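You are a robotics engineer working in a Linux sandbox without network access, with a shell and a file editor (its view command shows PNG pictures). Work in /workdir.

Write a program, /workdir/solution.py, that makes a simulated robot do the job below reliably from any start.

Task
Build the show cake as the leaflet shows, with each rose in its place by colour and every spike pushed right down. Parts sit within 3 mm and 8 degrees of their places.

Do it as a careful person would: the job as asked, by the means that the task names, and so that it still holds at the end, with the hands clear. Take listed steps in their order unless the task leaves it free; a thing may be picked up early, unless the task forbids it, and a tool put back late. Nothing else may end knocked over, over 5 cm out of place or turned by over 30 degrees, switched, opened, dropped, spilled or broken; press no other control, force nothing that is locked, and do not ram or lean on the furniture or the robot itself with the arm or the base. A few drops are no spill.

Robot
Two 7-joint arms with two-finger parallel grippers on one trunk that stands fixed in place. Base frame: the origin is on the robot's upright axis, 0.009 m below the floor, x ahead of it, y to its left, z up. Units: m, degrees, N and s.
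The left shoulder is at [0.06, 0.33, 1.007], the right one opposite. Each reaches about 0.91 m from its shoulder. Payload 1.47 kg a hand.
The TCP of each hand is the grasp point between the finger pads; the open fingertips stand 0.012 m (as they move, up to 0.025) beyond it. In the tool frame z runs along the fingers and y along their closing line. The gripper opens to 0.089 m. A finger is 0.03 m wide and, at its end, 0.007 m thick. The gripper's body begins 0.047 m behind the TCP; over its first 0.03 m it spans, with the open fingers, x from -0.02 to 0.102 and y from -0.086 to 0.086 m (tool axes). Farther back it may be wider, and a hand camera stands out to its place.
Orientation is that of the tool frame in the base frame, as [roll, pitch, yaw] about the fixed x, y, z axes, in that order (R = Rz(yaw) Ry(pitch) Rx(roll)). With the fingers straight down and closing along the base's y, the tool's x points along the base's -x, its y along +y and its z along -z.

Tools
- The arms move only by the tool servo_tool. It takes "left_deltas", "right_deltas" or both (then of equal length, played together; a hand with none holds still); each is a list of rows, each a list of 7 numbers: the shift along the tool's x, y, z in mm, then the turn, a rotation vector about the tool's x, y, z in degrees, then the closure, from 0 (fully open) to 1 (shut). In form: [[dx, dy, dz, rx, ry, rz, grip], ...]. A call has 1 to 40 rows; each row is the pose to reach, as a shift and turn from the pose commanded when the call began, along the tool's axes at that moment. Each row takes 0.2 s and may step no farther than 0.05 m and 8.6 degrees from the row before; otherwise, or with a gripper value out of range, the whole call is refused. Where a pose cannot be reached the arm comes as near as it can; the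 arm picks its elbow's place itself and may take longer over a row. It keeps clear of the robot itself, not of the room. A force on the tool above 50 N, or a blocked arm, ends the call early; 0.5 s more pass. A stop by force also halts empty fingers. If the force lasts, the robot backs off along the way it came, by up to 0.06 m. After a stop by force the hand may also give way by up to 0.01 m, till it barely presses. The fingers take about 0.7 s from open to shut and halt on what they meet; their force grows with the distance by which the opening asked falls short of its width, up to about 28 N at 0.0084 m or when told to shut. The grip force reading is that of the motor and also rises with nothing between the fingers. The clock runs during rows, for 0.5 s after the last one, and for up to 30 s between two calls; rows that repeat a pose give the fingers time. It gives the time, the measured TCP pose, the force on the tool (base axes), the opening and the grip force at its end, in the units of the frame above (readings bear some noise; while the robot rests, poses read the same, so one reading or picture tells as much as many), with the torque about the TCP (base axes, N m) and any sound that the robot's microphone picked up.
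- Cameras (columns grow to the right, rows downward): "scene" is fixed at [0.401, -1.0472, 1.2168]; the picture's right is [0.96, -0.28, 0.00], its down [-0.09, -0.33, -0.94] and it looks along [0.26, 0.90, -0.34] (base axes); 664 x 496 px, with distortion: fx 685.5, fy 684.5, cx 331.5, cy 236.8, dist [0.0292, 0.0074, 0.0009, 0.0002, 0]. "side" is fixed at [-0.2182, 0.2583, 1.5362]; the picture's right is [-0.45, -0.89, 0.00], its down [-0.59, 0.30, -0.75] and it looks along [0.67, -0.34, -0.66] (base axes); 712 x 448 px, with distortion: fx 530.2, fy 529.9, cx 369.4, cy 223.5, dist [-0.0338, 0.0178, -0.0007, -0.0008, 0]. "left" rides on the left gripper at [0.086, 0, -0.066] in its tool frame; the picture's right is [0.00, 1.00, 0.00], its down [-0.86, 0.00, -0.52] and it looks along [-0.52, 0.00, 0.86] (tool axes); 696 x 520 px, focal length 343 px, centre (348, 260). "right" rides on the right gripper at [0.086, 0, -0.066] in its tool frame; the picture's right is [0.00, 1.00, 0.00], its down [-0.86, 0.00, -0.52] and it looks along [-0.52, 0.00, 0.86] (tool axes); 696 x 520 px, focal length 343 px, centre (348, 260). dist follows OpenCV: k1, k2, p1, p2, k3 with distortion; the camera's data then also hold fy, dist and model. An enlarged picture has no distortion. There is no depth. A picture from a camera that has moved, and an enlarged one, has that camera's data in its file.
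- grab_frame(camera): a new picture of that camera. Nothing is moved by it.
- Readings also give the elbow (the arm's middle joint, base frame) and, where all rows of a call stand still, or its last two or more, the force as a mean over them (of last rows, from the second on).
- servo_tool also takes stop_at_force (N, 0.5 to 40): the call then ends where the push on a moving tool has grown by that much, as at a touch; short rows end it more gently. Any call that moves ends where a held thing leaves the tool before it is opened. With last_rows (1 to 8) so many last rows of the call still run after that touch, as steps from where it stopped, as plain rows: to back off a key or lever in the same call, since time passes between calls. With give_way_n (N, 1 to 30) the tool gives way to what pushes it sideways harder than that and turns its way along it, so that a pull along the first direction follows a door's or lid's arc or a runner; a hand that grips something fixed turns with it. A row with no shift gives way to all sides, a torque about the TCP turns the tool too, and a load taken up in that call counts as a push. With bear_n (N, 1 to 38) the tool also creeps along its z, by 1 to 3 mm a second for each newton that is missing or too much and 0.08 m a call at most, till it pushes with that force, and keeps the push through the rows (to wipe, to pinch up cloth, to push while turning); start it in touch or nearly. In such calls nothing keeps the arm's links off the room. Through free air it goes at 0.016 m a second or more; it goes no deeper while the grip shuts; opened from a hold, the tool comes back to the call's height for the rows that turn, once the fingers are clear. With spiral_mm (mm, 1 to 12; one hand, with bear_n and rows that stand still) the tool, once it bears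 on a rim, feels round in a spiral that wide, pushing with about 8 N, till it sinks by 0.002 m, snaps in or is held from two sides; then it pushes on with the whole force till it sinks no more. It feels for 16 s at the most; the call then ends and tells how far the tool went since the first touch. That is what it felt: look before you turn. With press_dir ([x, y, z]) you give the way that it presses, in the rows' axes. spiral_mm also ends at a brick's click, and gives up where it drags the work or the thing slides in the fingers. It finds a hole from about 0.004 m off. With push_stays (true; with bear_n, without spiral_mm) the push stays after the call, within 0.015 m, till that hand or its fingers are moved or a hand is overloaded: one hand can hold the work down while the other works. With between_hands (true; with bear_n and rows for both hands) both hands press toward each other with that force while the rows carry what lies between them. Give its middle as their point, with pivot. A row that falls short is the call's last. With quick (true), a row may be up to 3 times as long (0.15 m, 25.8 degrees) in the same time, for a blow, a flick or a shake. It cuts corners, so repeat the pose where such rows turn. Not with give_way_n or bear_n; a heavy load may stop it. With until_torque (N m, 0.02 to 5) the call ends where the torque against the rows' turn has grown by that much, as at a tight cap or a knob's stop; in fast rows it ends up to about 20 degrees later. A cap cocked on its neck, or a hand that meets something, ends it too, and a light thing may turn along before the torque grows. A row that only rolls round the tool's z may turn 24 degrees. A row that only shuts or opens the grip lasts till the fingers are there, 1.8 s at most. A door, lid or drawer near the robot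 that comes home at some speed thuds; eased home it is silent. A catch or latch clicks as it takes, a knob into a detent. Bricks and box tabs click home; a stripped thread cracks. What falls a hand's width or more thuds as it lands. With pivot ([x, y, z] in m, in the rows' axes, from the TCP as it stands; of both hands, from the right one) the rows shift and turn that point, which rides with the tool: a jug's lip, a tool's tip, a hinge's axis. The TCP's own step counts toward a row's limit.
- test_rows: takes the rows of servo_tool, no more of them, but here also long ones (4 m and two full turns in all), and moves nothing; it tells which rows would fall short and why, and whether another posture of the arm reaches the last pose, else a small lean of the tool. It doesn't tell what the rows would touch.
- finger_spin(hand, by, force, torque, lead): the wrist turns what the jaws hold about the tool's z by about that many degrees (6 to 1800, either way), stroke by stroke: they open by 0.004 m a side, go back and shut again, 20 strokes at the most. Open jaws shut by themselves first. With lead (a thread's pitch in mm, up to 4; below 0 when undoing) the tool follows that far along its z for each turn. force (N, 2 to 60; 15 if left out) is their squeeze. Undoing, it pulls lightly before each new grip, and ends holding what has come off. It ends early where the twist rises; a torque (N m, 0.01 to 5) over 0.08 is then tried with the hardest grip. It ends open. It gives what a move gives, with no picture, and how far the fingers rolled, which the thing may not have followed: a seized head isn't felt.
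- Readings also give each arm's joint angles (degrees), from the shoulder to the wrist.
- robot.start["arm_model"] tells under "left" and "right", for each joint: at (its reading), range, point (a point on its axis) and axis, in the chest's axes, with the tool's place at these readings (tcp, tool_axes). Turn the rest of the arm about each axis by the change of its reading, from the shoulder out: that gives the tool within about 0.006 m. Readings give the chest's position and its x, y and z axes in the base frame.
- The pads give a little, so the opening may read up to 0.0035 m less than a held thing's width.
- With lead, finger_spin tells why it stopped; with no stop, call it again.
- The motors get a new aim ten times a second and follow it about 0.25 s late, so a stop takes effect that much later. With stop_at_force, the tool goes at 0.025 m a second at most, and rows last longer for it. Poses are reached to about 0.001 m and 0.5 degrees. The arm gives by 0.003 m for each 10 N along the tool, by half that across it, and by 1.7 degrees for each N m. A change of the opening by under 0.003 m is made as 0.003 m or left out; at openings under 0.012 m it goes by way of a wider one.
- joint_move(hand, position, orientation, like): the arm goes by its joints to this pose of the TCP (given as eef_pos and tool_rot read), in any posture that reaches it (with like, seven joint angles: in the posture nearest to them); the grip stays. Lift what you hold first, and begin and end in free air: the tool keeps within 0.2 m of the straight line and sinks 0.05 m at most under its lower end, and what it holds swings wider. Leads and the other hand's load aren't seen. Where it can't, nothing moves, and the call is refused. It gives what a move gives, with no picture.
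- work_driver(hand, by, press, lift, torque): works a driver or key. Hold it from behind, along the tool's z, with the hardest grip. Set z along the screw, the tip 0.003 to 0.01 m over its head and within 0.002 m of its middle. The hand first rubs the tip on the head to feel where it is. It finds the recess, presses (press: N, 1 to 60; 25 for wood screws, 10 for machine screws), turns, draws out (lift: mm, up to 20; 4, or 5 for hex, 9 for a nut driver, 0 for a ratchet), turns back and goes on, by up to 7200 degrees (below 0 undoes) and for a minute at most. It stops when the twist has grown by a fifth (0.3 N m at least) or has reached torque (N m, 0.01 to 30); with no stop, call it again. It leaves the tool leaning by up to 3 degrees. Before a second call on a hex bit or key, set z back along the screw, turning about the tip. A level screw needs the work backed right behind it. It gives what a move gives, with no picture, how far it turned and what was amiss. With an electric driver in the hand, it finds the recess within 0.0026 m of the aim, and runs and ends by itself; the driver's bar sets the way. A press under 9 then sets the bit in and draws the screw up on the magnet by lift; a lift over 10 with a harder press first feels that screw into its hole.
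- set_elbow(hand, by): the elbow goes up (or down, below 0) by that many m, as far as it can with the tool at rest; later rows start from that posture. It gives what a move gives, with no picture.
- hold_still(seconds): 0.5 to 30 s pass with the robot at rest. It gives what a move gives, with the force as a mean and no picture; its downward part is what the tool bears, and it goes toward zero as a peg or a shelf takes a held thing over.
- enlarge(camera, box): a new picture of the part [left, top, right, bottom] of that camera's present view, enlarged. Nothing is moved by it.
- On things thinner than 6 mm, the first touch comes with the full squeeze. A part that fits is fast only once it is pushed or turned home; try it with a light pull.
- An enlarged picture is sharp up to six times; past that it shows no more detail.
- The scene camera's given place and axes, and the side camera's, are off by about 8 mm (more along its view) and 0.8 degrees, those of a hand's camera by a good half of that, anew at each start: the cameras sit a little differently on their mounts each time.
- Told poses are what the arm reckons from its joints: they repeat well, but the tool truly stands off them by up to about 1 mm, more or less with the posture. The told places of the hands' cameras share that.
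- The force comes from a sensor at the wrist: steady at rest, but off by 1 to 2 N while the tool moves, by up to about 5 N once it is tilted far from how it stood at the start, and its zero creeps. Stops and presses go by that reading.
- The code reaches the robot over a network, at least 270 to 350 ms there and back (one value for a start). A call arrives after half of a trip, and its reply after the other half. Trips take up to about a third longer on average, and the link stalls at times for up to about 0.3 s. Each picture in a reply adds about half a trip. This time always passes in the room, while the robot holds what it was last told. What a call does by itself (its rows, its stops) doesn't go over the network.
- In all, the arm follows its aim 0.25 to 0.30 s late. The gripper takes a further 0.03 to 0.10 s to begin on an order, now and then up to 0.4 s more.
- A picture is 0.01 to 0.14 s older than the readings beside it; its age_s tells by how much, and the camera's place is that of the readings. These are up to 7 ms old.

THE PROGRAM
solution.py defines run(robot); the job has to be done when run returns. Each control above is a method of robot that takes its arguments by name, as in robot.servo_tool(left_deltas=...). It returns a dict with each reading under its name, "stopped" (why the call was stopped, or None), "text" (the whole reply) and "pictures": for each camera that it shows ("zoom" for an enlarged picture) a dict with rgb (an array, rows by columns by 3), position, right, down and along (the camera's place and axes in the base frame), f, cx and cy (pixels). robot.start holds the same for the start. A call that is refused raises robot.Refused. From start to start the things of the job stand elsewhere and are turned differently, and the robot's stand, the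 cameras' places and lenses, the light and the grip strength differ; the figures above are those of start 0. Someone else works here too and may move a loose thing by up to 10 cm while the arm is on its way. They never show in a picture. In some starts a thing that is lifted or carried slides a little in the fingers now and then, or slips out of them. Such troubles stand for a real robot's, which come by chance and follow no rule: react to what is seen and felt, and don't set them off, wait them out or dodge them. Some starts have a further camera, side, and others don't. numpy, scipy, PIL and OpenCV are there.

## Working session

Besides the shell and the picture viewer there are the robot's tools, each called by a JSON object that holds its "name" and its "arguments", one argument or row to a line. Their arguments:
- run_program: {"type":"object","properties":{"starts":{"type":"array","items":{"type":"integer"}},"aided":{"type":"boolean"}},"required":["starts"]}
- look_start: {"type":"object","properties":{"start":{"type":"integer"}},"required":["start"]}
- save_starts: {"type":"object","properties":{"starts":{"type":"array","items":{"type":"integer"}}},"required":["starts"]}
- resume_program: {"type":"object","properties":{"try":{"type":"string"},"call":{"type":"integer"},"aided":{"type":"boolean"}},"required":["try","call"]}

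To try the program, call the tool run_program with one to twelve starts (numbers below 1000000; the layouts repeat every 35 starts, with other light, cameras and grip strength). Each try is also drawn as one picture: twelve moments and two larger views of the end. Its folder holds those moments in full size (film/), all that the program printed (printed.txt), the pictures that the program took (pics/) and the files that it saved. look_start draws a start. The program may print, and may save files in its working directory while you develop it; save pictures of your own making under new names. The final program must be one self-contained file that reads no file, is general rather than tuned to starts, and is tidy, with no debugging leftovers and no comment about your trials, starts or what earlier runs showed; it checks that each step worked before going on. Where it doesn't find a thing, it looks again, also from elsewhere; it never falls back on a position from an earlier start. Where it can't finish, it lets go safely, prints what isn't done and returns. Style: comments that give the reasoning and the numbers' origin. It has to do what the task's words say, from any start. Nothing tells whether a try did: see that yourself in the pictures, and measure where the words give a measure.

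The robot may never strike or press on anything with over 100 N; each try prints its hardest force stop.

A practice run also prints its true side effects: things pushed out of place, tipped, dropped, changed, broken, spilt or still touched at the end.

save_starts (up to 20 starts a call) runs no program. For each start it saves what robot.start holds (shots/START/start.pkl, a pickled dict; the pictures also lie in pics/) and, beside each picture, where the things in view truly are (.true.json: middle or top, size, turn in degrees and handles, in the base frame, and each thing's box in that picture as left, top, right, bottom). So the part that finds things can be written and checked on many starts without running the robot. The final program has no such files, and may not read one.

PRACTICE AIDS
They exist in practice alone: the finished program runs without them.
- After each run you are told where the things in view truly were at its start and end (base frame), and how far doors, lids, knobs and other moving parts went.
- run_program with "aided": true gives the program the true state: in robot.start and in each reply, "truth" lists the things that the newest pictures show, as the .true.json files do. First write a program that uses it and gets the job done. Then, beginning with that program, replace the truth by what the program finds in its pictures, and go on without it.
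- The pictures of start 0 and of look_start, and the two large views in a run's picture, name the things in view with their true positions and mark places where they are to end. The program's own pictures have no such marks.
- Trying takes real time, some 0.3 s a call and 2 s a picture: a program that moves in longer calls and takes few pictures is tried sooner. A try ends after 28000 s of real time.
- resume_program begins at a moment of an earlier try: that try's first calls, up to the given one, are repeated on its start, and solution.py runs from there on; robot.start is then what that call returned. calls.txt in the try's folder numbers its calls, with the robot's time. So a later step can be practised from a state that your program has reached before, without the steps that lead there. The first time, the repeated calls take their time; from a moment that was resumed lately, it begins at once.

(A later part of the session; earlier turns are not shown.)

```bash
cd /workdir && cat src/d_view.py src/h_plan.py
```

```text
# ---------------------------------------------------------------- pictures

class View:
    """A picture of a hand camera. It follows later corrections of that camera."""

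    def __init__(self, picture, arm, lens):
        self.arm, self.lens = arm, lens
        self.rgb, self.f = np.asarray(picture['rgb']), float(picture['f'])
        self.extent = np.array(self.rgb.shape[1::-1])
        self.centre = np.array([picture['cx'], picture['cy']]) - 0.5  # to array indices
        self.told = camera_pose(picture)
        self.shift = np.zeros(3)
        self.hands = [arm.hand(), arm.other.hand()]

    @property
    def pose(self):
        return shifted(self.told @ self.arm.mount_error, self.shift)

    @property
    def eye(self):
        return self.pose[:3, 3]

    def project(self, points):
        pose = self.pose
        p = (np.asarray(points) - pose[:3, 3]) @ pose[:3, :3]
        return self.f * p[..., :2] / np.maximum(p[..., 2:], MM) + self.centre

    def rays(self, pixels):
        xy = (np.asarray(pixels, float) - self.centre) / self.f
        return unit(xy @ self.pose[:3, :2].T + self.pose[:3, 2])

    def at_height(self, pixels, z):
        rays = self.rays(pixels)
        return self.eye + rays * (z - self.eye[2]) / np.minimum(rays[..., 2:], -1e-3)

    def pixels_per_metre(self, point):
        pose = self.pose
        return self.f / max((point - pose[:3, 3]) @ pose[:3, 2], 0.03)

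    def shows(self, points, border=3):
        uv = self.project(points)
        return np.all((uv > border) & (uv < self.extent - 1 - border), -1)

    def mask(self, things):
        """Which pixels the things cover."""
        mask = np.zeros(self.rgb.shape[:2], np.uint8)
        for thing in things:
            for piece in thing.shape.pieces:
                corners = thing.at(piece.corners)
                corners = corners[(corners - self.eye) @ self.pose[:3, 2] > 5 * MM]
                if len(corners):
                    cv2.fillConvexPoly(mask, cv2.convexHull(self.project(corners).astype(np.int32)), 1)
        return cv2.dilate(mask, np.ones((7, 7), np.uint8)) > 0


def camera_pose(picture):
    axes = np.array([picture['right'], picture['down'], picture['along']]).T
    return frame(picture['position'], Rotation.from_matrix(axes).as_matrix())


def sample(image, pixels, border=cv2.BORDER_REPLICATE):
    """An image's values between its pixels."""
    uv = np.asarray(pixels, np.float32).reshape(-1, 2)
    rows = np.resize(uv, (len(uv) // 512 + 1, 512, 2))  # OpenCV takes no very long rows
    values = cv2.remap(np.asarray(image, np.float32), rows, None, cv2.INTER_LINEAR, borderMode=border)
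    return values.reshape(-1, *image.shape[2:])[:len(uv)].reshape(np.shape(pixels)[:-1] + image.shape[2:])


# How much a pixel is of each colour: the least of some measures of its shares of red,
# green and blue and of its brightness, all taken against the icing's to undo the
# camera's cast. Each measure is about 0 for the backgrounds and 2 for the colour itself.
COLOURS = {
    'rosy': lambda r, g, b, bright: [(0.482 - g - 0.4 * np.minimum(r, 0.55)) / 0.021, (r - 0.38) / 0.04, 0 * r + 2.5],
    'gold': lambda r, g, b, bright: [np.log(0.28 / b) / 0.15, (g - 0.27) / 0.015],
    'orange': lambda r, g, b, bright: [(r - 0.47) / 0.04, (0.37 - g) / 0.03, (g - 0.22) / 0.03],
    'green': lambda r, g, b, bright: [(g - 0.35) / 0.04, (g - r + 0.09) / 0.07],
    'icing': lambda r, g, b, bright: [(b - r + 0.1) / 0.04, 0 * r + 2],
    'white': lambda r, g, b, bright: [(0.065 - np.hypot(r - 0.375, b - 0.285)) / 0.022,
                                      (bright - 0.2) / 0.12],
    'rim': lambda r, g, b, bright: [-np.log(2 * b * bright + 0.02) / 0.3, 0 * r + 6],
    'dark': lambda r, g, b, bright: [np.log(0.22 / (g * bright)) / 0.18, (r - g - 0.03) / 0.01],
}


def shares(rgb, icing):
    """The shares of red, green and blue, and the brightness. The 2 tames dark grain."""
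    even = (np.asarray(rgb, np.float32) + 2) / icing
    return *np.moveaxis(even / even.sum(-1, keepdims=True), -1, 0), even.mean(-1)


@functools.lru_cache(32)
def sharp_shade(view, colour):
    rgb = cv2.GaussianBlur(view.rgb.astype(np.float32), (0, 0), 0.7)
    measures = COLOURS[colour](*shares(rgb, view.arm.icing[view.lens]))
    return np.maximum(np.min(measures, 0), 0).astype(np.float32)


@functools.lru_cache(96)
def shade(view, colour, half_octaves):
    """The picture in one of those colours, blurred by that many half octaves over a pixel."""
    sharp, blur = sharp_shade(view, colour), 2 ** (half_octaves / 2)
    if blur < 5:
        return cv2.GaussianBlur(sharp, (0, 0), blur)
    for _ in range(3):  # three box filters are as good as a Gaussian one, and quicker
        sharp = cv2.blur(sharp, (2 * int(blur) + 1,) * 2)
    return sharp


def hidden(points, eye, things, margin=MM):
    covered = np.zeros(len(points), bool)
    for thing in things:
        for _, lines, exits in thing.crossed(points, eye, margin):
            covered[lines] |= (exits > 2.5 * MM + 2 * margin) & (exits < norm(eye - points[lines]))
    return covered


def piece_outline(view, corners, scale):
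    """Points at even steps round a convex piece, their outward normals, and the step in mm."""
    uv = view.project(corners)
    loop = cv2.convexHull(uv.astype(np.float32), returnPoints=False)[:, 0]
    loop = np.r_[loop, loop[0]]
    sides = np.diff(uv[loop], axis=0)
    way = np.r_[0, np.cumsum(norm(sides) + 1e-9)] / scale / MM
    count = int(np.clip(way[-1] / 2, 16, 40))
    stops = np.interp((np.arange(count) + 0.5) * way[-1] / count, way, np.arange(len(way)))
    i, t = stops.astype(int), stops[:, None] % 1
    return (corners[loop[i]] * (1 - t) + corners[loop[i + 1]] * t, unit(sides[i, ::-1] * [1, -1]),
            np.full(count, min(way[-1] / count, 4)))


class Outline:
    """Those stretches of some things' outlines that a picture should show."""

    def __init__(self, view, things, others, roughest=1.0):
        self.view, self.scale = view, view.pixels_per_metre(things[0].middle)
        pieces = [(thing, piece) for thing in things for piece in thing.shape.pieces
                  if piece.colour and piece.rough <= roughest]
        loops = [piece_outline(view, thing.at(piece.corners), self.scale) for thing, piece in pieces]
        points, normals, lengths = map(np.concatenate, zip(*loops))
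        counts = [len(loop[0]) for loop in loops]
        colours = np.repeat([piece.colour for _, piece in pieces], counts)
        roughs = np.repeat([piece.rough for _, piece in pieces], counts)
        outward = normals @ view.pose[:3, :2].T
        beside, within = points + 0.8 * MM * outward, points - 2 * roughs[:, None] * outward
        seen = view.shows(points) & ~hidden(points, view.eye, [*others, *view.hands])
        for thing in things:
            # No edge shows against a piece of the same colour, nor behind any piece.
            for piece, lines, exits in thing.crossed(beside, view.eye):
                seen[lines] &= exits < np.where(colours[lines] == str(piece.colour), -9, 2.5 * MM)
            # Nor does one whose own colour is covered right next to it, as by a rose's calyx.
            for piece, lines, exits in thing.crossed(within, view.eye) if roughs.any() else ():
                seen[lines] &= (exits < 5 * MM) | (colours[lines] == str(piece.colour))
        self.points, self.length = points[seen], lengths[seen].sum()
        self.groups = []
        for colour, rough in sorted(set(zip(colours[seen], roughs[seen]))):
            own = seen & (colours == colour) & (roughs == rough)
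            self.groups.append((colour, rough, points[own], normals[own], lengths[own]))

    def support(self, moves, blur):
        """For each rigid move, along how many mm of the outline the picture has the right edge."""
        total = np.zeros(len(moves))
        to_camera = np.float32(inverse(self.view.pose) @ moves)[:, :3].transpose(1, 0, 2).copy()
        for colour, rough, points, normals, lengths in self.groups:
            reach = max(max(blur, rough) * self.scale, 1.4)
            image = shade(self.view, colour, round(2 * np.log2(0.7 * reach)))
            x, y, z = to_camera @ np.float32(np.r_[points.T, np.ones((1, len(points)))])
            u, v = x / z * self.view.f, y / z * self.view.f
            inside, outside = (cv2.remap(image, u + du, v + dv, cv2.INTER_LINEAR, borderMode=cv2.BORDER_REPLICATE)
                               for du, dv in np.float32([(self.view.centre + k * normals).T for k in (-reach, reach)]))
            total += np.tanh(inside - outside) @ np.float32(lengths)
        return total


STILL = np.eye(4)[None]


def agreement(things, views, others, blur=MM, roughest=1.0):
    """Which share of the things' visible outlines the pictures bear out, and of how many mm."""
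    outlines = [Outline(view, things, others, roughest) for view in views]
    length = sum(outline.length for outline in outlines)
    return sum(outline.support(STILL, blur)[0] for outline in outlines) / (length + 3), length


def worth(thing, views, others):
    """To choose among fits. Where the pictures leave it open, a part is taken to stand."""
    share, length = agreement([thing], views, others)
    if thing.tilt < 19:
        share += 0.03
    elif clearance(others, thing.pose[None, :3, 3], 0) < -3 * MM:  # no hole takes it that slanted
        share -= 0.25
    return (share - 0.3) * length


def best_move(things, views, others, about, doubt, blur, roughest=1.0):
    """The rigid move that lays the things' outlines on the pictures' edges.

    doubt tells how far they may be off: three shifts and three turns (degrees) in the
    frame about. Random tries gather round their best, in ever sharper pictures.
    """
    doubt, back = np.r_[doubt[:3], np.radians(doubt[3:])] + 1e-9, inverse(about)
    finest = max(1.4 / max(view.pixels_per_metre(about[:3, 3]) for view in views), 0.3 * MM)
    dice, x = np.random.default_rng(0), np.zeros(6)
    for blur in np.geomspace(max(blur, finest), finest, 2 + int(np.log2(max(blur / finest, 1)))):
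        move = about @ twist(x) @ back
        moved = [thing.posed(move @ thing.pose) for thing in things]
        outlines = [Outline(view, moved, others, roughest) for view in views]
        points = apply(back, np.concatenate([outline.points for outline in outlines]))
        if len(points) < 5:
            break
        squares = np.mean(points ** 2, 0)
        spread = np.diag(np.minimum(1.3 * blur / np.r_[1, 1, 1, np.sqrt(squares.sum() - squares)], doubt))
        for _ in range(5):
            tries = x + dice.normal(size=(160, len(spread))) @ spread
            moves = about @ twist(tries) @ back @ inverse(move)
            scores = sum(o.support(moves, blur) for o in outlines) - 0.5 * norm(tries / doubt) ** 2
            best = tries[np.argsort(-scores)[:20]]
            x, spread = best.mean(0), (best - x) / np.sqrt(len(best))
    return about @ twist(x) @ back


def refined(thing, views, others, blur, shift=10 * MM, lean=8):
    """The thing at the nearby pose that fits the pictures best."""
    kind, loose = thing.shape, bool(thing.shape.rests)
    doubt = [shift, shift, shift * loose, lean * loose, lean * loose, 15 * bool(kind.period)]
    about = thing.pose @ frame(thing.size * kind.core.middle * UP)
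    return thing.posed(best_move([thing], views, others, about, doubt, blur) @ thing.pose)


def spots(kind, views, known, low, high):
    """Places in a box where several pictures show a spot of the kind's colour, likeliest first."""
    pitch = 1.3 * kind.blur
    cells = grid(*[np.arange(a, b + 1e-6, k * pitch) for a, b, k in zip(low, high, (1, 1, 2))])
    votes = np.zeros((len(cells), 2))
    for view in views:
        scale = view.f / max(view.eye[2] - low[2], 0.1)
        image = shade(view, kind.core.colour, round(2 * np.log2(0.4 * kind.blur * scale)))
        free = ~view.mask([*known, *view.hands])
        if kind.core.colour == 'gold':
            # A narrow strip of a yellow table must not pass: it takes a spot that is yellower than all round it.
            steps = np.int32(ring(0.65 * kind.spot * scale, range(0, 360, 45))[:, :2])
            ground = np.sort([np.roll(image, step, (0, 1)) for step in steps], 0)[-2]
        else:
            ground = cv2.morphologyEx(image, cv2.MORPH_OPEN, np.ones((int(1.2 * kind.spot * scale) | 1,) * 2))
        image = cv2.GaussianBlur(np.tanh(np.maximum(image - ground, 0)), (0, 0), kind.spot * scale / 7)
        votes += sample(np.dstack([image * free, free]), view.project(cells), cv2.BORDER_CONSTANT)
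    votes = votes[:, 0] / (votes[:, 1] + 1)  # a single picture can give a half at the most
    cells, votes = cells[votes > 0.3], votes[votes > 0.3]
    while len(cells):
        best = cells[np.argmax(votes)]
        yield best
        apart = norm((cells - best) * [1, 1, 0.4]) > max(0.6 * kind.spot, 0.02)
        cells, votes = cells[apart], votes[apart]


def scanned(thing, moves, views, others, blur):
    """How well the best of the moves makes the thing fit, and the thing so moved."""
    outlines = [Outline(view, [thing], others) for view in views]
    scores = sum(outline.support(moves, blur) - 0.3 * outline.length for outline in outlines)
    return scores.max(), thing.posed(moves[np.argmax(scores)] @ thing.pose)


def best_first(pairs):
    return [thing for _, thing in sorted(pairs, key=lambda pair: -pair[0])]


def searched(kind, size, place, views, others, table, tilts):
    """The thing of that kind that fits best with its core near place, tilted by one of tilts."""
    core, step = kind.core, max(np.degrees(2 * kind.blur / kind.radius), 12)
    reach = core.half * [1, 1, bool(kind.rests)] + kind.blur
    shifts = grid(*[np.arange(-(r // kind.blur), r // kind.blur + 1) for r in reach - 1e-6]) * kind.blur
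    others = [thing for thing in others if thing(place[None])[0] < 0.15]
    bests = []
    for tilt in tilts:
        trials = []
        count = int(360 * np.sin(np.radians(tilt)) / step) + 1
        lies_flat = tilt in kind.rests[1:] or not kind.period
        spins = [0] if lies_flat else np.arange(0, kind.period, 45 if tilt else step)
        for azimuth, spin in itertools.product(np.arange(count) * 360 / count, spins):
            pose = frame(place) @ turn('z', azimuth) @ turn('x', tilt) @ turn('z', spin)
            thing = Thing(kind, pose @ frame(-size * core.middle * UP), size)
            if not kind.rests:
                thing.pose[2, 3] = table
            moves = frame(size * shifts @ pose[:3, :3].T)
            moves[:, 2, 3] = np.maximum(moves[:, 2, 3], table - thing.foot)
            if tilt:  # only an upright part can have its tip in a hole
                tips = (moves @ thing.pose)[:, None, :3, 3]
                moves[:, 2, 3] -= np.minimum(clearance(others, tips, 0), 0)
            trials.append(scanned(thing, moves, views, others, kind.blur))
        bests.append(max(trials, key=lambda trial: trial[0]))
    return max((refined(thing, views, others, kind.blur) for thing in best_first(bests)[:5]),
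               key=lambda thing: worth(thing, views, others))

# ------------------------------------------------------------------ grasps

Grasp = collections.namedtuple('Grasp', 'cost pose width')  # pose: the tool in the part's frame
Plan = collections.namedtuple('Plan', 'cost arm grasp tool posture opening')
Goals = collections.namedtuple('Goals', 'poses spins costs')  # where a part may be let go

RELEASE = 8 * MM  # the fingers open by this much to let go
HOVER = 10 * MM  # a spike waits this far over its hole while the cameras look


def headroom(part, tool):
    """How far the hand goes straight up and down: the spike leaves its hole, the fingers the part."""
    above_tcp = part.size * (part.shape.corners[:, 2].max() - part.local(tool[:3, 3])[2])
    return max(part.size * part.shape.spike + 0.02, min(above_tcp + 0.03, 0.065), 0.042)


@functools.lru_cache(None)
def grasps(kind, size):
    """All ways to hold a part, the soundest first.

    The pads lie along its axis. The hand may lean about their closing line, and the
    part may sit anywhere from deep between the pads to their very corner.
    """
    part, found = Thing(kind, np.eye(4), size), []
    seats = [(0, 19, 0.0), (0, 13, 0.1), (0, 8, 0.25), (0, 4, 1.0)]  # across, from the tip (mm), cost
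    seats += [(side * x, depth, cost) for side in (-1, 1)
              for x, depth, cost in ((8, 15, 0.35), (7, 8, 0.5), (11.5, 3.5, 1.5))]
    for (rank, (height, width, spin)), (x, depth, cost), lean in itertools.product(
            enumerate(kind.grips), seats, range(-144, 145, 12)):
        width *= size * MM
        tip = fingertip(width)
        pose = (frame(size * height * MM * UP) @ turn('z', spin) @ turn('y', 180 + lean)
                @ frame((-x * MM, 0, depth * MM - tip)))
        pads = grid(np.linspace(-0.016, 0.016, 17), (width / 2 + MM) * np.array([-1, 1]),
                    tip - np.linspace(-0.002, 0.04, 22), [0])
        if clearance([part], *placed(pose, np.r_[pads, BODY_BALLS]))[0] > 0:
            found.append(Grasp(cost + 0.15 * rank + min((lean / 70) ** 2, 1.5), pose, width))
    return sorted(found, key=lambda grasp: grasp.cost)


def reach(arm, tools, openings, obstacles, rise, least=1.2 * MM):
    """What it costs to come straight down on each tool pose, and the postures that far above them."""
    costs, postures = np.full(len(tools), np.inf), np.zeros((len(tools), 7))
    balls, gaps = hand_balls(*openings), np.ones(len(tools))
    left = np.flatnonzero(tools[:, 2, 2] < -0.05)
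    for height, obstacle in itertools.product(np.linspace(0, rise, 4), obstacles):
        gaps[left] = np.minimum(gaps[left], clearance([obstacle], *placed(shifted(tools[left], height * UP), balls)))
        left = left[gaps[left] > least]
        if not len(left):
            return costs, postures
    tools, gaps = tools[left], gaps[left]
    low, arrived = arm.chain.solve(tools)
    high, risen = arm.chain.solve(shifted(tools, rise * UP), low)
    robot = [arm.column(), *arm.other.links(arm.other.parked(arm.other.joints))]
    clear = np.minimum(clearance(obstacles + robot, *arm.limb_balls(low)),
                       clearance(robot, *placed(tools, balls))) > 0.025
    smooth = np.abs(high - low).max(1) < 0.5
    effort = (np.maximum(arm.chain.strain(low), arm.chain.strain(high))
              + np.maximum(1 - gaps / (6 * MM), 0) ** 2 + 3 * (gaps < 0.5 * MM)
              + (angle(tools[:, :3, 2], -UP) / 100) ** 2)
    for failed in arm.failed_poses:
        effort += 2 * (norm((tools - failed)[:, :3].transpose(0, 2, 1)) < [0.6, 0.6, 0.6, 0.02]).all(1)
    costs[left], postures[left] = np.where(arrived & risen & clear & smooth, effort, np.inf), high
    return costs, postures


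def spins_of(kind):
    return np.arange(0, 360, 180 if kind is HEART else 10)


def seat_goals(home):
    """The part in its place. Where the fingers would meet the icing, it may drop the last of the way."""
    spins = spins_of(home.shape)
    shorts = [0] if home.shape is SMALL_TIER else [0, 4 * MM, 8 * MM]
    poses = [shifted(home.pose @ turn('z', spins), short * UP) for short in shorts]
    return Goals(np.concatenate(poses), np.tile(spins, len(shorts)), np.repeat(shorts, len(spins)) / (12 * MM))


def rest_goals(table, part, shoulder, anyhow=False):
    """The part laid down on a bare spot, best with its top toward that shoulder.

    With anyhow, it may also be set on its tip, as flat as the grasp allows.
    """
    poses, spins, costs = [], [], []
    tilts = [tilt for tilt in part.shape.rests if 0 < tilt < 100] or [0]
    if anyhow:
        tilts += [75, 60, 45, 30, 15, 0]
    for (rank, spot), tilt, away, spin in itertools.product(
            enumerate(table.free_spots(part, shoulder)), tilts, range(-150, 181, 30), (0, 180)):
        pose = turn('z', heading(shoulder - spot) + 90 + away) @ turn('x', tilt)
        lying = part.posed(pose @ turn('z', spin + 90 * (part.shape is not HEART)))
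        shift = np.r_[(spot - lying.middle)[:2], table.height + 1.5 * MM - lying.foot]
        poses.append(shifted(lying.pose, shift))
        spins.append(spin)
        costs.append(0.5 * rank + (away / 70) ** 2 + abs(tilt - tilts[0]) / 20)
    return Goals(np.reshape(poses, (-1, 4, 4)), np.array(spins), np.array(costs))


def near(obstacles, points):
    """The obstacles that a hand at those points could meet, the nearest first."""
    gaps = [obstacle(np.reshape(points, (-1, 3))).min() for obstacle in obstacles]
    return [obstacles[i] for i in np.argsort(gaps) if gaps[i] < 0.33]


def plan_transfer(arms, part, goals, obstacles):
    """The best arm and grasp to take the part from where it is to one of the goals, or None."""
    best = Plan(np.inf, *[None] * 5)
    if not len(goals.poses):
        return None
    spins = spins_of(part.shape)
    fitting = (spins[:, None] - goals.spins) % (part.shape.period or 10) == 0
    here, there = near(obstacles, part.middle), near(obstacles, goals.poses[:, :3, 3])
    for grasp, arm in itertools.product(grasps(part.shape, part.size), arms):
        if grasp.cost + 0.3 > best.cost:
            break
        if norm(part.middle - arm.chain.shoulder) > 0.95 or (goals.poses @ grasp.pose)[:, 2, 2].min() > 0:
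            continue
        tools = part.pose @ turn('z', spins) @ grasp.pose
        rise = headroom(part, tools[0])
        for play, extra in ((11 * MM, 0), (6 * MM, 0.8)):
            taking, postures = reach(arm, tools, (grasp.width, grasp.width + play), here, rise)
            if taking.min() < np.inf:
                break
        if grasp.cost + extra + taking.min() >= best.cost:
            continue
        openings = grasp.width, grasp.width + RELEASE
        leaving = reach(arm, goals.poses @ grasp.pose, openings, there, rise)[0] + goals.costs
        totals = grasp.cost + extra + taking + np.where(fitting, leaving, np.inf).min(1)
        i = np.argmin(totals)
        if totals[i] < best.cost:
            best = Plan(totals[i], arm, grasp, tools[i], postures[i], grasp.width + play)
    return best if best.arm else None


def plan_press(arms, part, obstacles):
    """The best way to set the shut fingertips on a part's top, or None."""
    top = part.at(part.shape.corners[:, 2].max() * UP)
    # With the flat of one tip, or leaning and with its lower end.
    ways = [(0, 0), (0, 9), (0, -9)] + [(side * lean, side * 11) for side in (-1, 1) for lean in (12, 24)]
    tools = np.concatenate([frame(top) @ turn('z', spins_of(PILLAR)) @ turn('y', 180 + lean)
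                            @ frame((-x * MM, 2 * MM, -fingertip(0))) for lean, x in ways])
    plans = []
    for arm in arms:
        costs, postures = reach(arm, tools, [0], near(obstacles, top), headroom(part, tools[0]))
        costs += np.repeat([abs(x) / 30 + abs(lean) / 20 for lean, x in ways], len(tools) // len(ways))
        i = np.argmin(costs)
        plans.append(Plan(costs[i], arm, None, tools[i], postures[i], 0))
    best = min(plans, key=lambda plan: plan.cost)
    return best if best.cost < np.inf else None
```

```bash
cd /workdir && cat src/e_arm.py src/f_holes.py exp/dbg.py
```

```text
# --------------------------------------------------------------------- arm

TOUCH = 4  # N: over the force sensor's noise, under the 7 N that dent the cake


class Arm:
    """One arm with its gripper and camera."""

    def __init__(self, robot, side, readings, table):
        self.robot, self.side = robot, side
        self.readings = readings  # the newest of each reading, shared by both arms
        self.table = table
        self.chain = Chain(robot.start, side)
        self.other = None
        self.held = None  # the thing in the fingers, posed in the tool frame
        self.held_width = 0.0
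        self.closure = 0.0
        self.failed_poses = []  # of the tool: other ways are tried before these again
        self.mount = inverse(self.chain.tool) @ camera_pose(robot.start['pictures'][side])
        self.mount_error = np.eye(4)
        self.icing = {}  # its colour in wide and in enlarged pictures

    def read(self, name):
        return np.array(self.readings[f'{self.side}_{name}'])

    @property
    def pose(self):
        axes = Rotation.from_euler('xyz', self.read('tool_rot'), degrees=True).as_matrix()
        return frame(self.read('eef_pos'), axes)

    @property
    def joints(self):
        return np.radians(self.read('joint angles'))

    @property
    def opening(self):
        return float(self.read('grip_width'))

    @property
    def camera(self):
        """The camera's pose in the tool frame."""
        return self.mount @ self.mount_error

    @property
    def carried(self):
        return self.held.posed(self.pose @ self.held.pose)

    def hand(self):
        return Thing(hand_shape(round(self.opening / MM)), self.pose)

    def call(self, name, **arguments):
        try:
            reply = getattr(self.robot, name)(**arguments)
        except self.robot.Refused as refusal:
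            raise Refusal(f'{name} was refused: {refusal}')
        self.readings.update(reply)
        trace_call(self, name, arguments, reply)
        for arm in (self, self.other):
            if arm.held and arm.opening < arm.held_width / 2:
                name, arm.held = arm.held.shape.name, None
                raise Surprise(f'the {name} has left the {arm.side} hand')
        return reply

    # Short, straight moves.

    def rows(self, rows, **options):
        deltas = [[float(x) for x in row] + [float(self.closure)] for row in rows]
        return self.call('servo_tool', **{f'{self.side}_deltas': deltas}, **options)

    def slide_to(self, goal, step=15 * MM, **options):
        """Straight to a pose, with that much way in each row."""
        change = inverse(self.pose) @ goal
        row = np.r_[change[:3, 3] / MM, Rotation.from_matrix(change[:3, :3]).as_rotvec(degrees=True)]
        count = int(np.clip(np.ceil(max(norm(change[:3, 3]) / step, norm(row[3:]) / 5)), 1, 40))
        return self.rows([row * (i + 1) / count for i in range(count)], **options)

    def slide(self, by, step=15 * MM, **options):
        return self.slide_to(shifted(self.pose, by), step, **options)

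    def set_opening(self, opening, rows=1):
        """Open or shut the fingers; more rows make that slower."""
        closures = np.linspace(self.closure, np.clip(1 - opening / FULL_OPENING, 0, 1), rows + 1)[1:]
        self.closure = closures[-1]
        deltas = [[0] * 6 + [float(c)] for c in (*closures, self.closure)]
        return self.call('servo_tool', **{f'{self.side}_deltas': deltas})

    def weigh(self):
        """What the hand bears (N), but for the sensor's zero."""
        self.call('hold_still', seconds=1)
        return -self.read('ft_force')[2]

    # Long moves, by the joints.

    def balls(self):
        """The hand and its load, in the tool frame."""
        return np.concatenate([hand_balls(self.opening)] + ([self.held.balls()] if self.held else []))

    def limb_balls(self, q):
        """Forearm and wrist at n postures."""
        points = self.chain.forward(q)[1]
        t = np.linspace(0, 1, 7)[:, None]
        return points[:, 3:4] * (1 - t) + points[:, 5:6] * t, np.full(7, 0.065)

    def column(self):
        return rod(self.chain.shoulder - 0.4 * UP, self.chain.shoulder, 0.075)

    def links(self, q):
        """This arm at a posture, for the other one to keep clear of."""
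        (pose,), (points,), _ = self.chain.forward(q)
        rods = [((0, 0, -0.25), (0, 0, -0.1), 0.07), ((0, 0, -0.1), (0.09, 0, -0.073), 0.022)]
        return ([self.column(), rod(points[0], points[3], 0.08), rod(points[3], points[5], 0.08)]
                + [rod(apply(pose, a), apply(pose, b), radius) for a, b, radius in rods])

    def obstacles(self):
        other = self.other
        return [*self.table.obstacles(), self.column(), *other.links(other.joints), other.hand(),
                *([other.carried] if other.held else [])]

    def gaps(self, q):
        """How near hand, load and forearm come to anything at n postures."""
        obstacles = self.obstacles()
        return np.minimum(clearance(obstacles, *placed(self.chain.forward(q)[0], self.balls())),
                          clearance(obstacles, *self.limb_balls(q)))

    def raised(self, q, height):
        """A posture like q with the TCP at that height, drawn in as far as the reach needs."""
        pose = self.chain.forward(q)[0][0]
        if pose[2, 3] > height - 5 * MM:
            return [q]
        inward = unit((self.chain.shoulder - pose[:3, 3]) * [1, 1, 0])
        poses = [shifted(pose, (height - pose[2, 3]) * UP + k * inward)
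                 for k in (0, 0.02, 0.05, 0.09, -0.05, 0.15, 0.22)]
        found, arrived = self.chain.solve(poses, q)
        return list(found[arrived][:1])

    def parked(self, q):
        """High up and swung out to its own side, with the wrist's roll as in q."""
        outward = np.sign(self.chain.shoulder[1]) * self.chain.mirror
        return np.r_[np.radians([30 * outward, -15, 0, 105, 0, 80]), np.clip(q[6], -2.5, 2.5)]

    def route(self, goal, air):
        """Postures that lead to goal, as low as is safe: what slips then falls least."""
        start = self.joints
        poses, end_gaps = self.chain.forward([start, goal])[0], self.gaps([start, goal])
        ends = poses[:, :3, 3]

        def safe(a, b):
            q = np.linspace(a, b, int(np.abs(b - a) @ [50, 50, 30, 40, 25, 25, 10]) + 3)
            away = norm(self.chain.forward(q)[0][:, None, :3, 3] - ends)
            # Less air will do only near an end that is itself closer to something.
            wanted = np.minimum(air, (end_gaps - 2 * MM + 0.1 * away).min(1))
            return np.all(self.gaps(q) >= wanted)

        centres, radii = placed(poses, self.balls())
        hanging = np.max(ends[:, 2:] - centres[..., 2] + radii)
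        lowest = max(ends[:, 2].min(), self.table.skyline(*ends) + hanging)
        aside = [self.parked(start), self.parked(goal)]
        tucked = [np.r_[q[0], high[1:]] for q, high in zip((start, goal), aside)]
        for middle, extra in itertools.product(([], tucked, aside), (0, 0.03, 0.06, 0.1, 0.15, 0.22, 0.3)):
            path = [start, *self.raised(start, lowest + extra), *middle, *self.raised(goal, lowest + extra), goal]
            legs = [(a, b) for a, b in zip(path, path[1:]) if np.abs(a - b).max() > 1e-6]
            if all(safe(a, b) for a, b in legs):
                return [b for _, b in legs]
        return None

    def feel_to(self, q):
        """Go straight to a nearby posture, and back if something is in the way. Tell whether it got there."""
        start, (before, after) = self.pose, self.chain.forward([self.joints, q])[0]
        if self.slide_to(after @ inverse(before) @ start, 4 * MM, stop_at_force=TOUCH)['stopped']:
            self.slide_to(start, 6 * MM)
            return False
        return True

    def swing_to(self, q, splits=2):
        pose = self.chain.forward(q)[0][0]
        change = pose - self.pose
        if self.held and change[2, 3] < -0.01 and np.abs(change[:3, :3]).max() < 0.02:
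            # A load goes down among things by feel.
            if not self.feel_to(q):
                raise Surprise(f'something is in the way of the {self.held.shape.name}')
            return
        angles = Rotation.from_matrix(pose[:3, :3]).as_euler('xyz', degrees=True)
        try:
            reply = self.call('joint_move', hand=self.side, position=pose[:3, 3].tolist(),
                              orientation=angles.tolist(), like=np.degrees(q).tolist())
        except Refusal:
            if not splits:
                raise
            # The robot refuses a wide arc, but takes the same way in halves.
            self.swing_to((self.joints + q) / 2, splits - 1)
            self.swing_to(q, splits - 1)
            return
        if reply['stopped']:
            raise Surprise(f'the {self.side} arm was stopped: {reply["stopped"]}')

    def edge_away(self):
        """From a tight spot, take a short step to where there is more room. Tell whether it did."""
        here, gap, obstacles = self.chain.forward(self.joints)[0][0], self.gaps(self.joints)[0], self.obstacles()
        if gap > 0.015:
            return False
        # Mostly upward, and with a lean: a stretched arm gets no higher without one.
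        steps = np.random.default_rng(0).normal((0, 0, 0.02, 0, 0, 0), (0.01, 0.01, 0.02, 0.15, 0.15, 0.1), (600, 6))
        ways = [frame(here[:3, 3]) @ twist(k * steps) @ frame(axes=here[:3, :3]) for k in np.linspace(0.1, 1, 10)]
        least = np.min([clearance(obstacles, *placed(poses, self.balls())) for poses in ways], 0)
        ends, arrived = self.chain.solve(ways[-1], self.joints)
        gains = np.where(arrived & (least > min(gap, 3 * MM) - MM / 2), self.gaps(ends) - gap, 0)
        return gains.max() > 2 * MM and self.feel_to(ends[np.argmax(gains)])

    def travel_to(self, q, air=0.02):
        """Go to a posture if there is a clear way, and tell whether there was."""
        route = self.route(q, air)
        if route is None and self.edge_away():
            route = self.route(q, air)
        try:
            for stop in route or []:
                self.swing_to(stop)
        except Refusal as refusal:
            trace('refused', refusal)
            return False
        return route is not None

    def choose(self, poses, costs, gap=0.025):
        """The postures for those of the poses that are in reach and clear, best first."""
        order = np.argsort(costs)
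        for batch in np.array_split(order, len(order) // 600 + 1):
            q, arrived = self.chain.solve(np.asarray(poses)[batch])
            totals = costs[batch] + self.chain.strain(q) + 0.1 * np.abs(q - self.joints).max(1)
            yield from (q[i] for i in np.argsort(totals) if arrived[i] and self.gaps(q[i])[0] > gap)

    def travel_to_any(self, postures):
        """Go to the first of the postures that has a clear way to it, or else a narrow one; tell which."""
        blocked = {}
        for i, q in enumerate(postures):
            if all(np.abs(q - other).max() > 0.06 * len(blocked) for other in blocked.values()):
                if self.travel_to(q):
                    return i
                blocked[i] = q
        for i, q in blocked.items():
            if self.travel_to(q, 6 * MM):
                return i
        raise Setback(f'the {self.side} arm finds no clear way')

    def park(self):
        """Get out of the way. Where the other arm bars that, it goes first; at worst, less air will do."""
        for air, arm in itertools.product((0.02, 0.02, 0.01, 0.002), (self, self.other)):
            goal = arm.parked(arm.joints)
            if (np.abs(goal - arm.joints).max() < 0.1 or arm.travel_to(goal, air)) and arm is self:
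                return
        raise Setback(f'the {self.side} arm finds no way out')

    def get_ready(self, opening):
        """Have the table to itself, and set the empty fingers where they have room to move."""
        self.other.park()
        sweep = hand_balls(*np.linspace(self.opening, opening, 6))
        if clearance(self.obstacles(), *placed(self.pose, sweep))[0] < 8 * MM:
            self.park()
        self.set_opening(opening)

    # Looking.

    def aim(self, target, rays, costs, distances):
        """Put the camera on the cheapest of the rays from target that it can get to."""
        # The target goes 13 degrees above the picture's middle, clear of the fingers.
        rolls = turn('z', np.arange(0, 360, 45)) @ turn('x', -13) @ inverse(self.camera)
        poses = np.concatenate([along(target + ray * distance, -ray) @ rolls
                                for ray in rays for distance in distances])
        costs = np.repeat(np.add.outer(costs, 2 * np.array(distances)), len(rolls))
        self.travel_to_any(self.choose(poses, costs + (angle(poses[:, :3, 2], -UP) / 110) ** 2))

    def picture(self):
        return View(self.call('grab_frame', camera=self.side)['pictures'][self.side], self, 'wide')

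    def outlook(self):
        """The camera as it stands now, to tell what a picture would show."""
        view = View(self.robot.start['pictures'][self.side], self, 'wide')
        view.told = self.pose @ self.mount
        return view

    def close_up(self, target, radius):
        """An enlarged picture of the ball round target."""
        wide = self.outlook()
        # Past six times an enlargement shows no more detail.
        half = wide.extent * np.clip(radius * wide.pixels_per_metre(target) / wide.extent[1], 1 / 12, 0.49)
        middle = np.clip(wide.project(target), half, wide.extent - half)
        area = [int(round(x)) for x in (*(middle - half), *(middle + half))]
        return View(self.call('enlarge', camera=self.side, box=area)['pictures']['zoom'], self, 'zoom')


# ------------------------------------ calibration on the large tier's holes

def dark_spots(view, height, blueness):
    """Places at that height where a small dark spot lies on icing with that much blue to its red."""
    rgb = cv2.GaussianBlur(view.rgb, (0, 0), 0.8)
    scale = view.f / max(view.eye[2] - height, 0.05)
    size = int(22 * MM * scale) | 1  # about twice the widest rim
    ground = cv2.morphologyEx(rgb, cv2.MORPH_CLOSE, np.ones((size, size), np.uint8)).astype(float)
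    pale = (ground[..., 2] > blueness * ground[..., 0]) & (ground[..., 2] > 80 * blueness)
    dark = (rgb[..., 2] < 0.78 * ground[..., 2]) & pale
    _, _, stats, middles = cv2.connectedComponentsWithStats(dark.astype(np.uint8))
    width, tall, area = stats[1:, 2:].T
    keep = (area > (2.2 * MM * scale) ** 2) & (np.maximum(width, tall) < size) & (area > 0.45 * width * tall)
    largest = np.argsort(-area[keep])[:120]
    return view.at_height(middles[1:][keep][largest], height)


def match_pattern(spots, pattern, sizes, tolerance=3 * MM):
    """Lay a pattern of holes over spots: (how many it meets, middle, yaw, size)."""
    seen, model = spots[:, 0] + 1j * spots[:, 1], pattern[:, 0] + 1j * pattern[:, 1]
    best = (0, None, 0, 1)
    for a, b in itertools.combinations(model, 2):
        factors = (seen[None] - seen[:, None]) / (b - a)
        first, second = np.nonzero((abs(factors) > sizes[0]) & (abs(factors) < sizes[1]))
        if not len(first):
            continue
        factors = factors[first, second]
        middles = seen[first] - factors * a
        misses = abs((middles[:, None] + factors[:, None] * model)[:, :, None] - seen).min(2)
        scores = np.clip(1 - (misses / tolerance) ** 4, 0, 1).sum(1)
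        i = np.argmax(scores)
        if scores[i] > best[0]:
            best = (scores[i], np.array([middles[i].real, middles[i].imag, spots[0, 2]]),
                    np.degrees(np.angle(factors[i])), abs(factors[i]))
    return best


def rim_middle(view, place, radius, reach=5 * MM):
    """The pixel of the middle of a hole's gold rim near place, or None.

    The icing is redrawn as if seen from straight above, so that the rim is a circle.
    Gold and hole are both dark in blue light, so the rim's outer edge is the border.
    """
    pitch = radius / 30
    steps = np.arange(-(1.5 * radius + reach), 1.5 * radius + reach, pitch)
    cells = place + np.stack([*np.meshgrid(steps, steps), np.zeros((len(steps),) * 2)], -1)
    blue = cv2.GaussianBlur(sample(view.rgb[..., 2], view.project(cells)), (0, 0), 1.0)
    usable = view.shows(cells, 0)
    if usable.mean() < 0.3:
        return None
    dark = (blue < 0.7 * np.percentile(blue[usable], 60)) | ~usable
    for outline in cv2.findContours(dark.astype(np.uint8), cv2.RETR_EXTERNAL, cv2.CHAIN_APPROX_NONE)[0]:
        hull = cv2.convexHull(outline)
        moments = cv2.moments(hull)
        size = np.sqrt(moments['m00'] / np.pi)
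        if not 0.75 < size / 30 < 1.3 or cv2.minEnclosingCircle(hull)[1] > 1.2 * size:
            continue
        middle = np.array([moments['m10'], moments['m01']]) / moments['m00'] * pitch + steps[0]
        if norm(middle) < reach:
            return view.project(place + np.r_[middle, 0])
    return None


def spot_large_tier(view, height):
    """The large tier, roughly, if the picture shows at least seven of its nine holes."""
    for blueness in (0.72, 0.56, 0.4):  # in a camera with a warm cast, the pale blue icing looks beige
        dark = dark_spots(view, height, blueness)
        count, middle, yaw, size = match_pattern(dark, np.r_[ROSE_HOLES, PILLAR_HOLES], (0.8, 1.2))
        if count > 6.5:
            return Thing(LARGE_TIER, level(np.r_[middle - size * LARGE_TOP * UP, yaw]), size)
    return None


def sight_holes(arm, tier):
    """Look at the large tier's holes from all round: (view, hole, pixel) for each one seen.

    Rolls tell the camera's place across the tool, leans its place along it, and
    near against far views tell the tier's size.
    """
    stations = [(0, 25, -140, 0.42), (70, 35, -110, 0.27), (0, 8, -70, 0.22), (-60, 35, -40, 0.28),
                (0, 25, 0, 0.42), (0, 40, 0, 0.22), (70, 35, 50, 0.28), (0, 10, 90, 0.22),
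                (-50, 33, 130, 0.3)]
    top = tier.at(LARGE_TOP * UP)
    home = heading(arm.chain.shoulder - top)
    sightings = []
    for azimuth, tilt, roll, distance in stations:
        poses, costs = [], []
        for nearer, extra in itertools.product(range(6), (0, -25, 25)):
            ray = unit(direction(home + azimuth, tilt) + 0.15 * nearer * direction(home))
            eye = along(top + ray * distance, ray) @ turn('z', home + 90 + roll + extra)
            poses.append(eye @ turn('x', 172) @ inverse(arm.camera))
            costs.append(0.7 * nearer + abs(extra) / 50)
        try:
            arm.travel_to_any(arm.choose(poses, np.array(costs)))
        except Setback:
            continue
        view = arm.close_up(top, 0.14)
        found = spot_large_tier(view, top[2])
        if not found:
            continue
        if not sightings:
            bare = found.at(ring(0.035, range(0, 360, 10), LARGE_TOP))
            for picture in (view, arm.picture()):
                arm.icing[picture.lens] = np.median(sample(picture.rgb, picture.project(bare)), 0)
        for rim in LARGE_RIMS:
            pixel = rim_middle(view, found.at(rim.middle), found.size * rim.half[0])
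            if pixel is not None:
                sightings.append((view, rim.middle, pixel))
    if len(sightings) < 35:
        raise Setback(f'the {arm.side} camera does not see the large tier well enough')
    return sightings


def calibrate(arms, sightings, tier):
    """Fit both cameras' mounts to the sightings; gives the large tier at its true pose and size."""
    # The mounts are off by some 4 mm (7 along the view) and 0.3 degrees about each axis.
    usual = np.r_[4 * MM, 4 * MM, 7 * MM, np.radians([0.3] * 3)]

    def misses_mm(x):
        errors = x[5:].reshape(-1, 6)
        for arm, error in zip(arms, errors):
            arm.mount_error = twist(error)
        places = apply(level(x), [x[4] * hole for _, hole, _ in sightings])
        misses = [(view.project(place) - pixel) / view.pixels_per_metre(place) / MM
                  for (view, _, pixel), place in zip(sightings, places)]
        return np.r_[np.ravel(misses), np.ravel(0.7 * errors / usual)]

    x = least_squares(misses_mm, np.r_[unlevel(tier.pose), tier.size, np.zeros(12)], x_scale='jac').x
    spread = np.percentile(np.abs(misses_mm(x)), 90)
    trace('calibration', x[:3] / MM, x[3:5], spread, len(sightings), *(x[5:].reshape(-1, 6) / usual))
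    if spread > 1.5:  # the arms themselves are true to about 1 mm
        for arm in arms:
            arm.mount_error = np.eye(4)
        raise Setback('the pictures of the large tier disagree')
    return Thing(LARGE_TIER, level(x), x[4])




import pickle, time
np.set_printoptions(precision=3,suppress=True,linewidth=250)
LOG=None;COUNT=[0];T0=time.time()
def fmt(x):
    if isinstance(x,(float,np.floating)): return '%.2f'%x
    if isinstance(x,np.ndarray): return '['+' '.join(('%.3f' if abs(x).max()<1.3 and len(x)==3 and x[2]>.65 and x[0]>.15 else '%.1f')%v for v in x.ravel())+']'
    if isinstance(x,tuple): return '('+' '.join(map(fmt,x))+')'
    return str(x)
def trace(*a):
    global LOG
    if LOG is None: LOG=open('log.txt','w')
    print(*map(fmt,a),file=LOG,flush=True)
def trace_call(arm,name,args,reply):
    COUNT[0]+=1
    if name in('enlarge','grab_frame'): return
    trace('      #%d'%COUNT[0],'t%d/%d'%(arm.readings['time'],time.time()-T0),arm.side[0],name[:5],arm.pose[:3,3],'lean%d'%angle(arm.pose[:3,2],-UP),'w%.1f'%(arm.opening/MM),arm.read('ft_force'),('STOP '+reply['stopped'][:70]) if reply['stopped'] else '')
def trace_plan(name,p,part):
    if not p: return trace('plan',name,'NONE',part.middle,part.tilt)
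    g=inverse(p.grasp.pose)
    trace('plan',name,p.arm.side,part.middle,'tilt%d'%part.tilt,'cost',p.cost,'beta%d'%np.degrees(np.arctan2(g[0,2],-g[2,2])),'lean%d'%angle(p.tool[:3,2],-UP),'open',p.opening/MM)
def plain(x):
    if isinstance(x,View):
        return ('VIEW',dict(rgb=cv2.imencode('.png',x.rgb,[cv2.IMWRITE_PNG_COMPRESSION,1])[1],f=x.f,centre=x.centre,told=x.told,pose=x.pose,lens=x.lens,icing=x.arm.icing,side=x.arm.side,hands=[(round(2*abs(h.shape.pieces[0].corners[:,1]).min()/MM),h.pose) for h in x.hands]))
    if isinstance(x,Thing): return ('THING',x.shape.name if isinstance(x.shape,Kind) else [p.corners for p in x.shape.pieces],x.pose,x.size)
    if isinstance(x,dict):return {k:plain(v) for k,v in x.items()}
    if isinstance(x,(list,tuple)):return [plain(v) for v in x]
    return x
def trace_dump(name,**k): pickle.dump(plain(k),open('d%03d_%s.pkl'%(COUNT[0],name),'wb'))
def overlay(v,things,others=()):
    im=np.ascontiguousarray(v.rgb[...,::-1])
    for t in things:
        if not isinstance(t.shape,Kind):
            for p in t.shape.pieces: cv2.polylines(im,[cv2.convexHull(np.clip(v.project(t.at(p.corners)),-9e3,9e3).astype(np.int32))],1,(255,0,0))
            continue
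        for p in v.project(Outline(v,[t],[x for x in others if x is not t]).points): cv2.circle(im,tuple(map(int,(p*16).round())),14 if v.lens=='wide' else 28,(0,255,0),-1,cv2.LINE_AA,4)
    return im
def trace_fit(name,views,things,others,*more):
    if name!='survey':
        trace(name,'@%d'%COUNT[0],things[-1].shape.name,*[(lambda a:'%s:%.2f/%d'%(v.arm.side[0],*a))(agreement(things[:1],[v],[o for o in others if o is not things[0]])) for v in views],*more)
        trace_dump(name,views=views,things=things,others=others)
    for i,v in enumerate(views): cv2.imwrite('o%03d_%s%d.jpg'%(COUNT[0],name,i),overlay(v,things,others))
STATE=None
def trace_state(job):
    T=job.table;trace('state @%d'%COUNT[0])
    trace_dump('state',arms=[dict(mount_error=a.mount_error,icing=a.icing,closure=a.closure,held=a.held,held_width=a.held_width) for a in job.arms],
       table=dict(cake=T.cake,loose=T.loose,leaflet=T.leaflet,print_marks=T.print_marks,borne=T.borne),seated={p.name:t for p,t in T.seated.items()},count=COUNT[0],
       readings={k:v for k,v in job.left.readings.items() if k!='pictures'},mounts={a.side:dict(a.robot.start['pictures'][a.side],rgb=np.zeros(a.robot.start['pictures'][a.side]['rgb'].shape[:2]+(0,),np.uint8)) for a in job.arms})
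def load_state(job,S):
    K={k.name:k for k in (PINK_ROSE,RED_ROSE,YELLOW_ROSE,PILLAR,CANDLE,HEART,SMALL_TIER,LARGE_TIER,BLOCK,RACK)}
    def un(x):
        if isinstance(x,tuple) and x and x[0]=='THING': return Thing(K[x[1]] if isinstance(x[1],str) else Shape([Piece(None,c/MM) for c in x[1]]),x[2],x[3])
        if isinstance(x,dict):return {k:un(v) for k,v in x.items()}
        if isinstance(x,list):return [un(v) for v in x]
        return x
    S=un(S)
    for a,d in zip(job.arms,S['arms']): a.__dict__.update(d)
    job.table.__dict__.update(S['table']);job.table.unseen=[];job.table.seated={p:S['seated'][p.name] for p in PLACES if p.name in S['seated']};COUNT[0]=S['count']
def trace_resume(job):
    if STATE:
        import base64;load_state(job,pickle.loads(base64.b64decode(STATE)))
```

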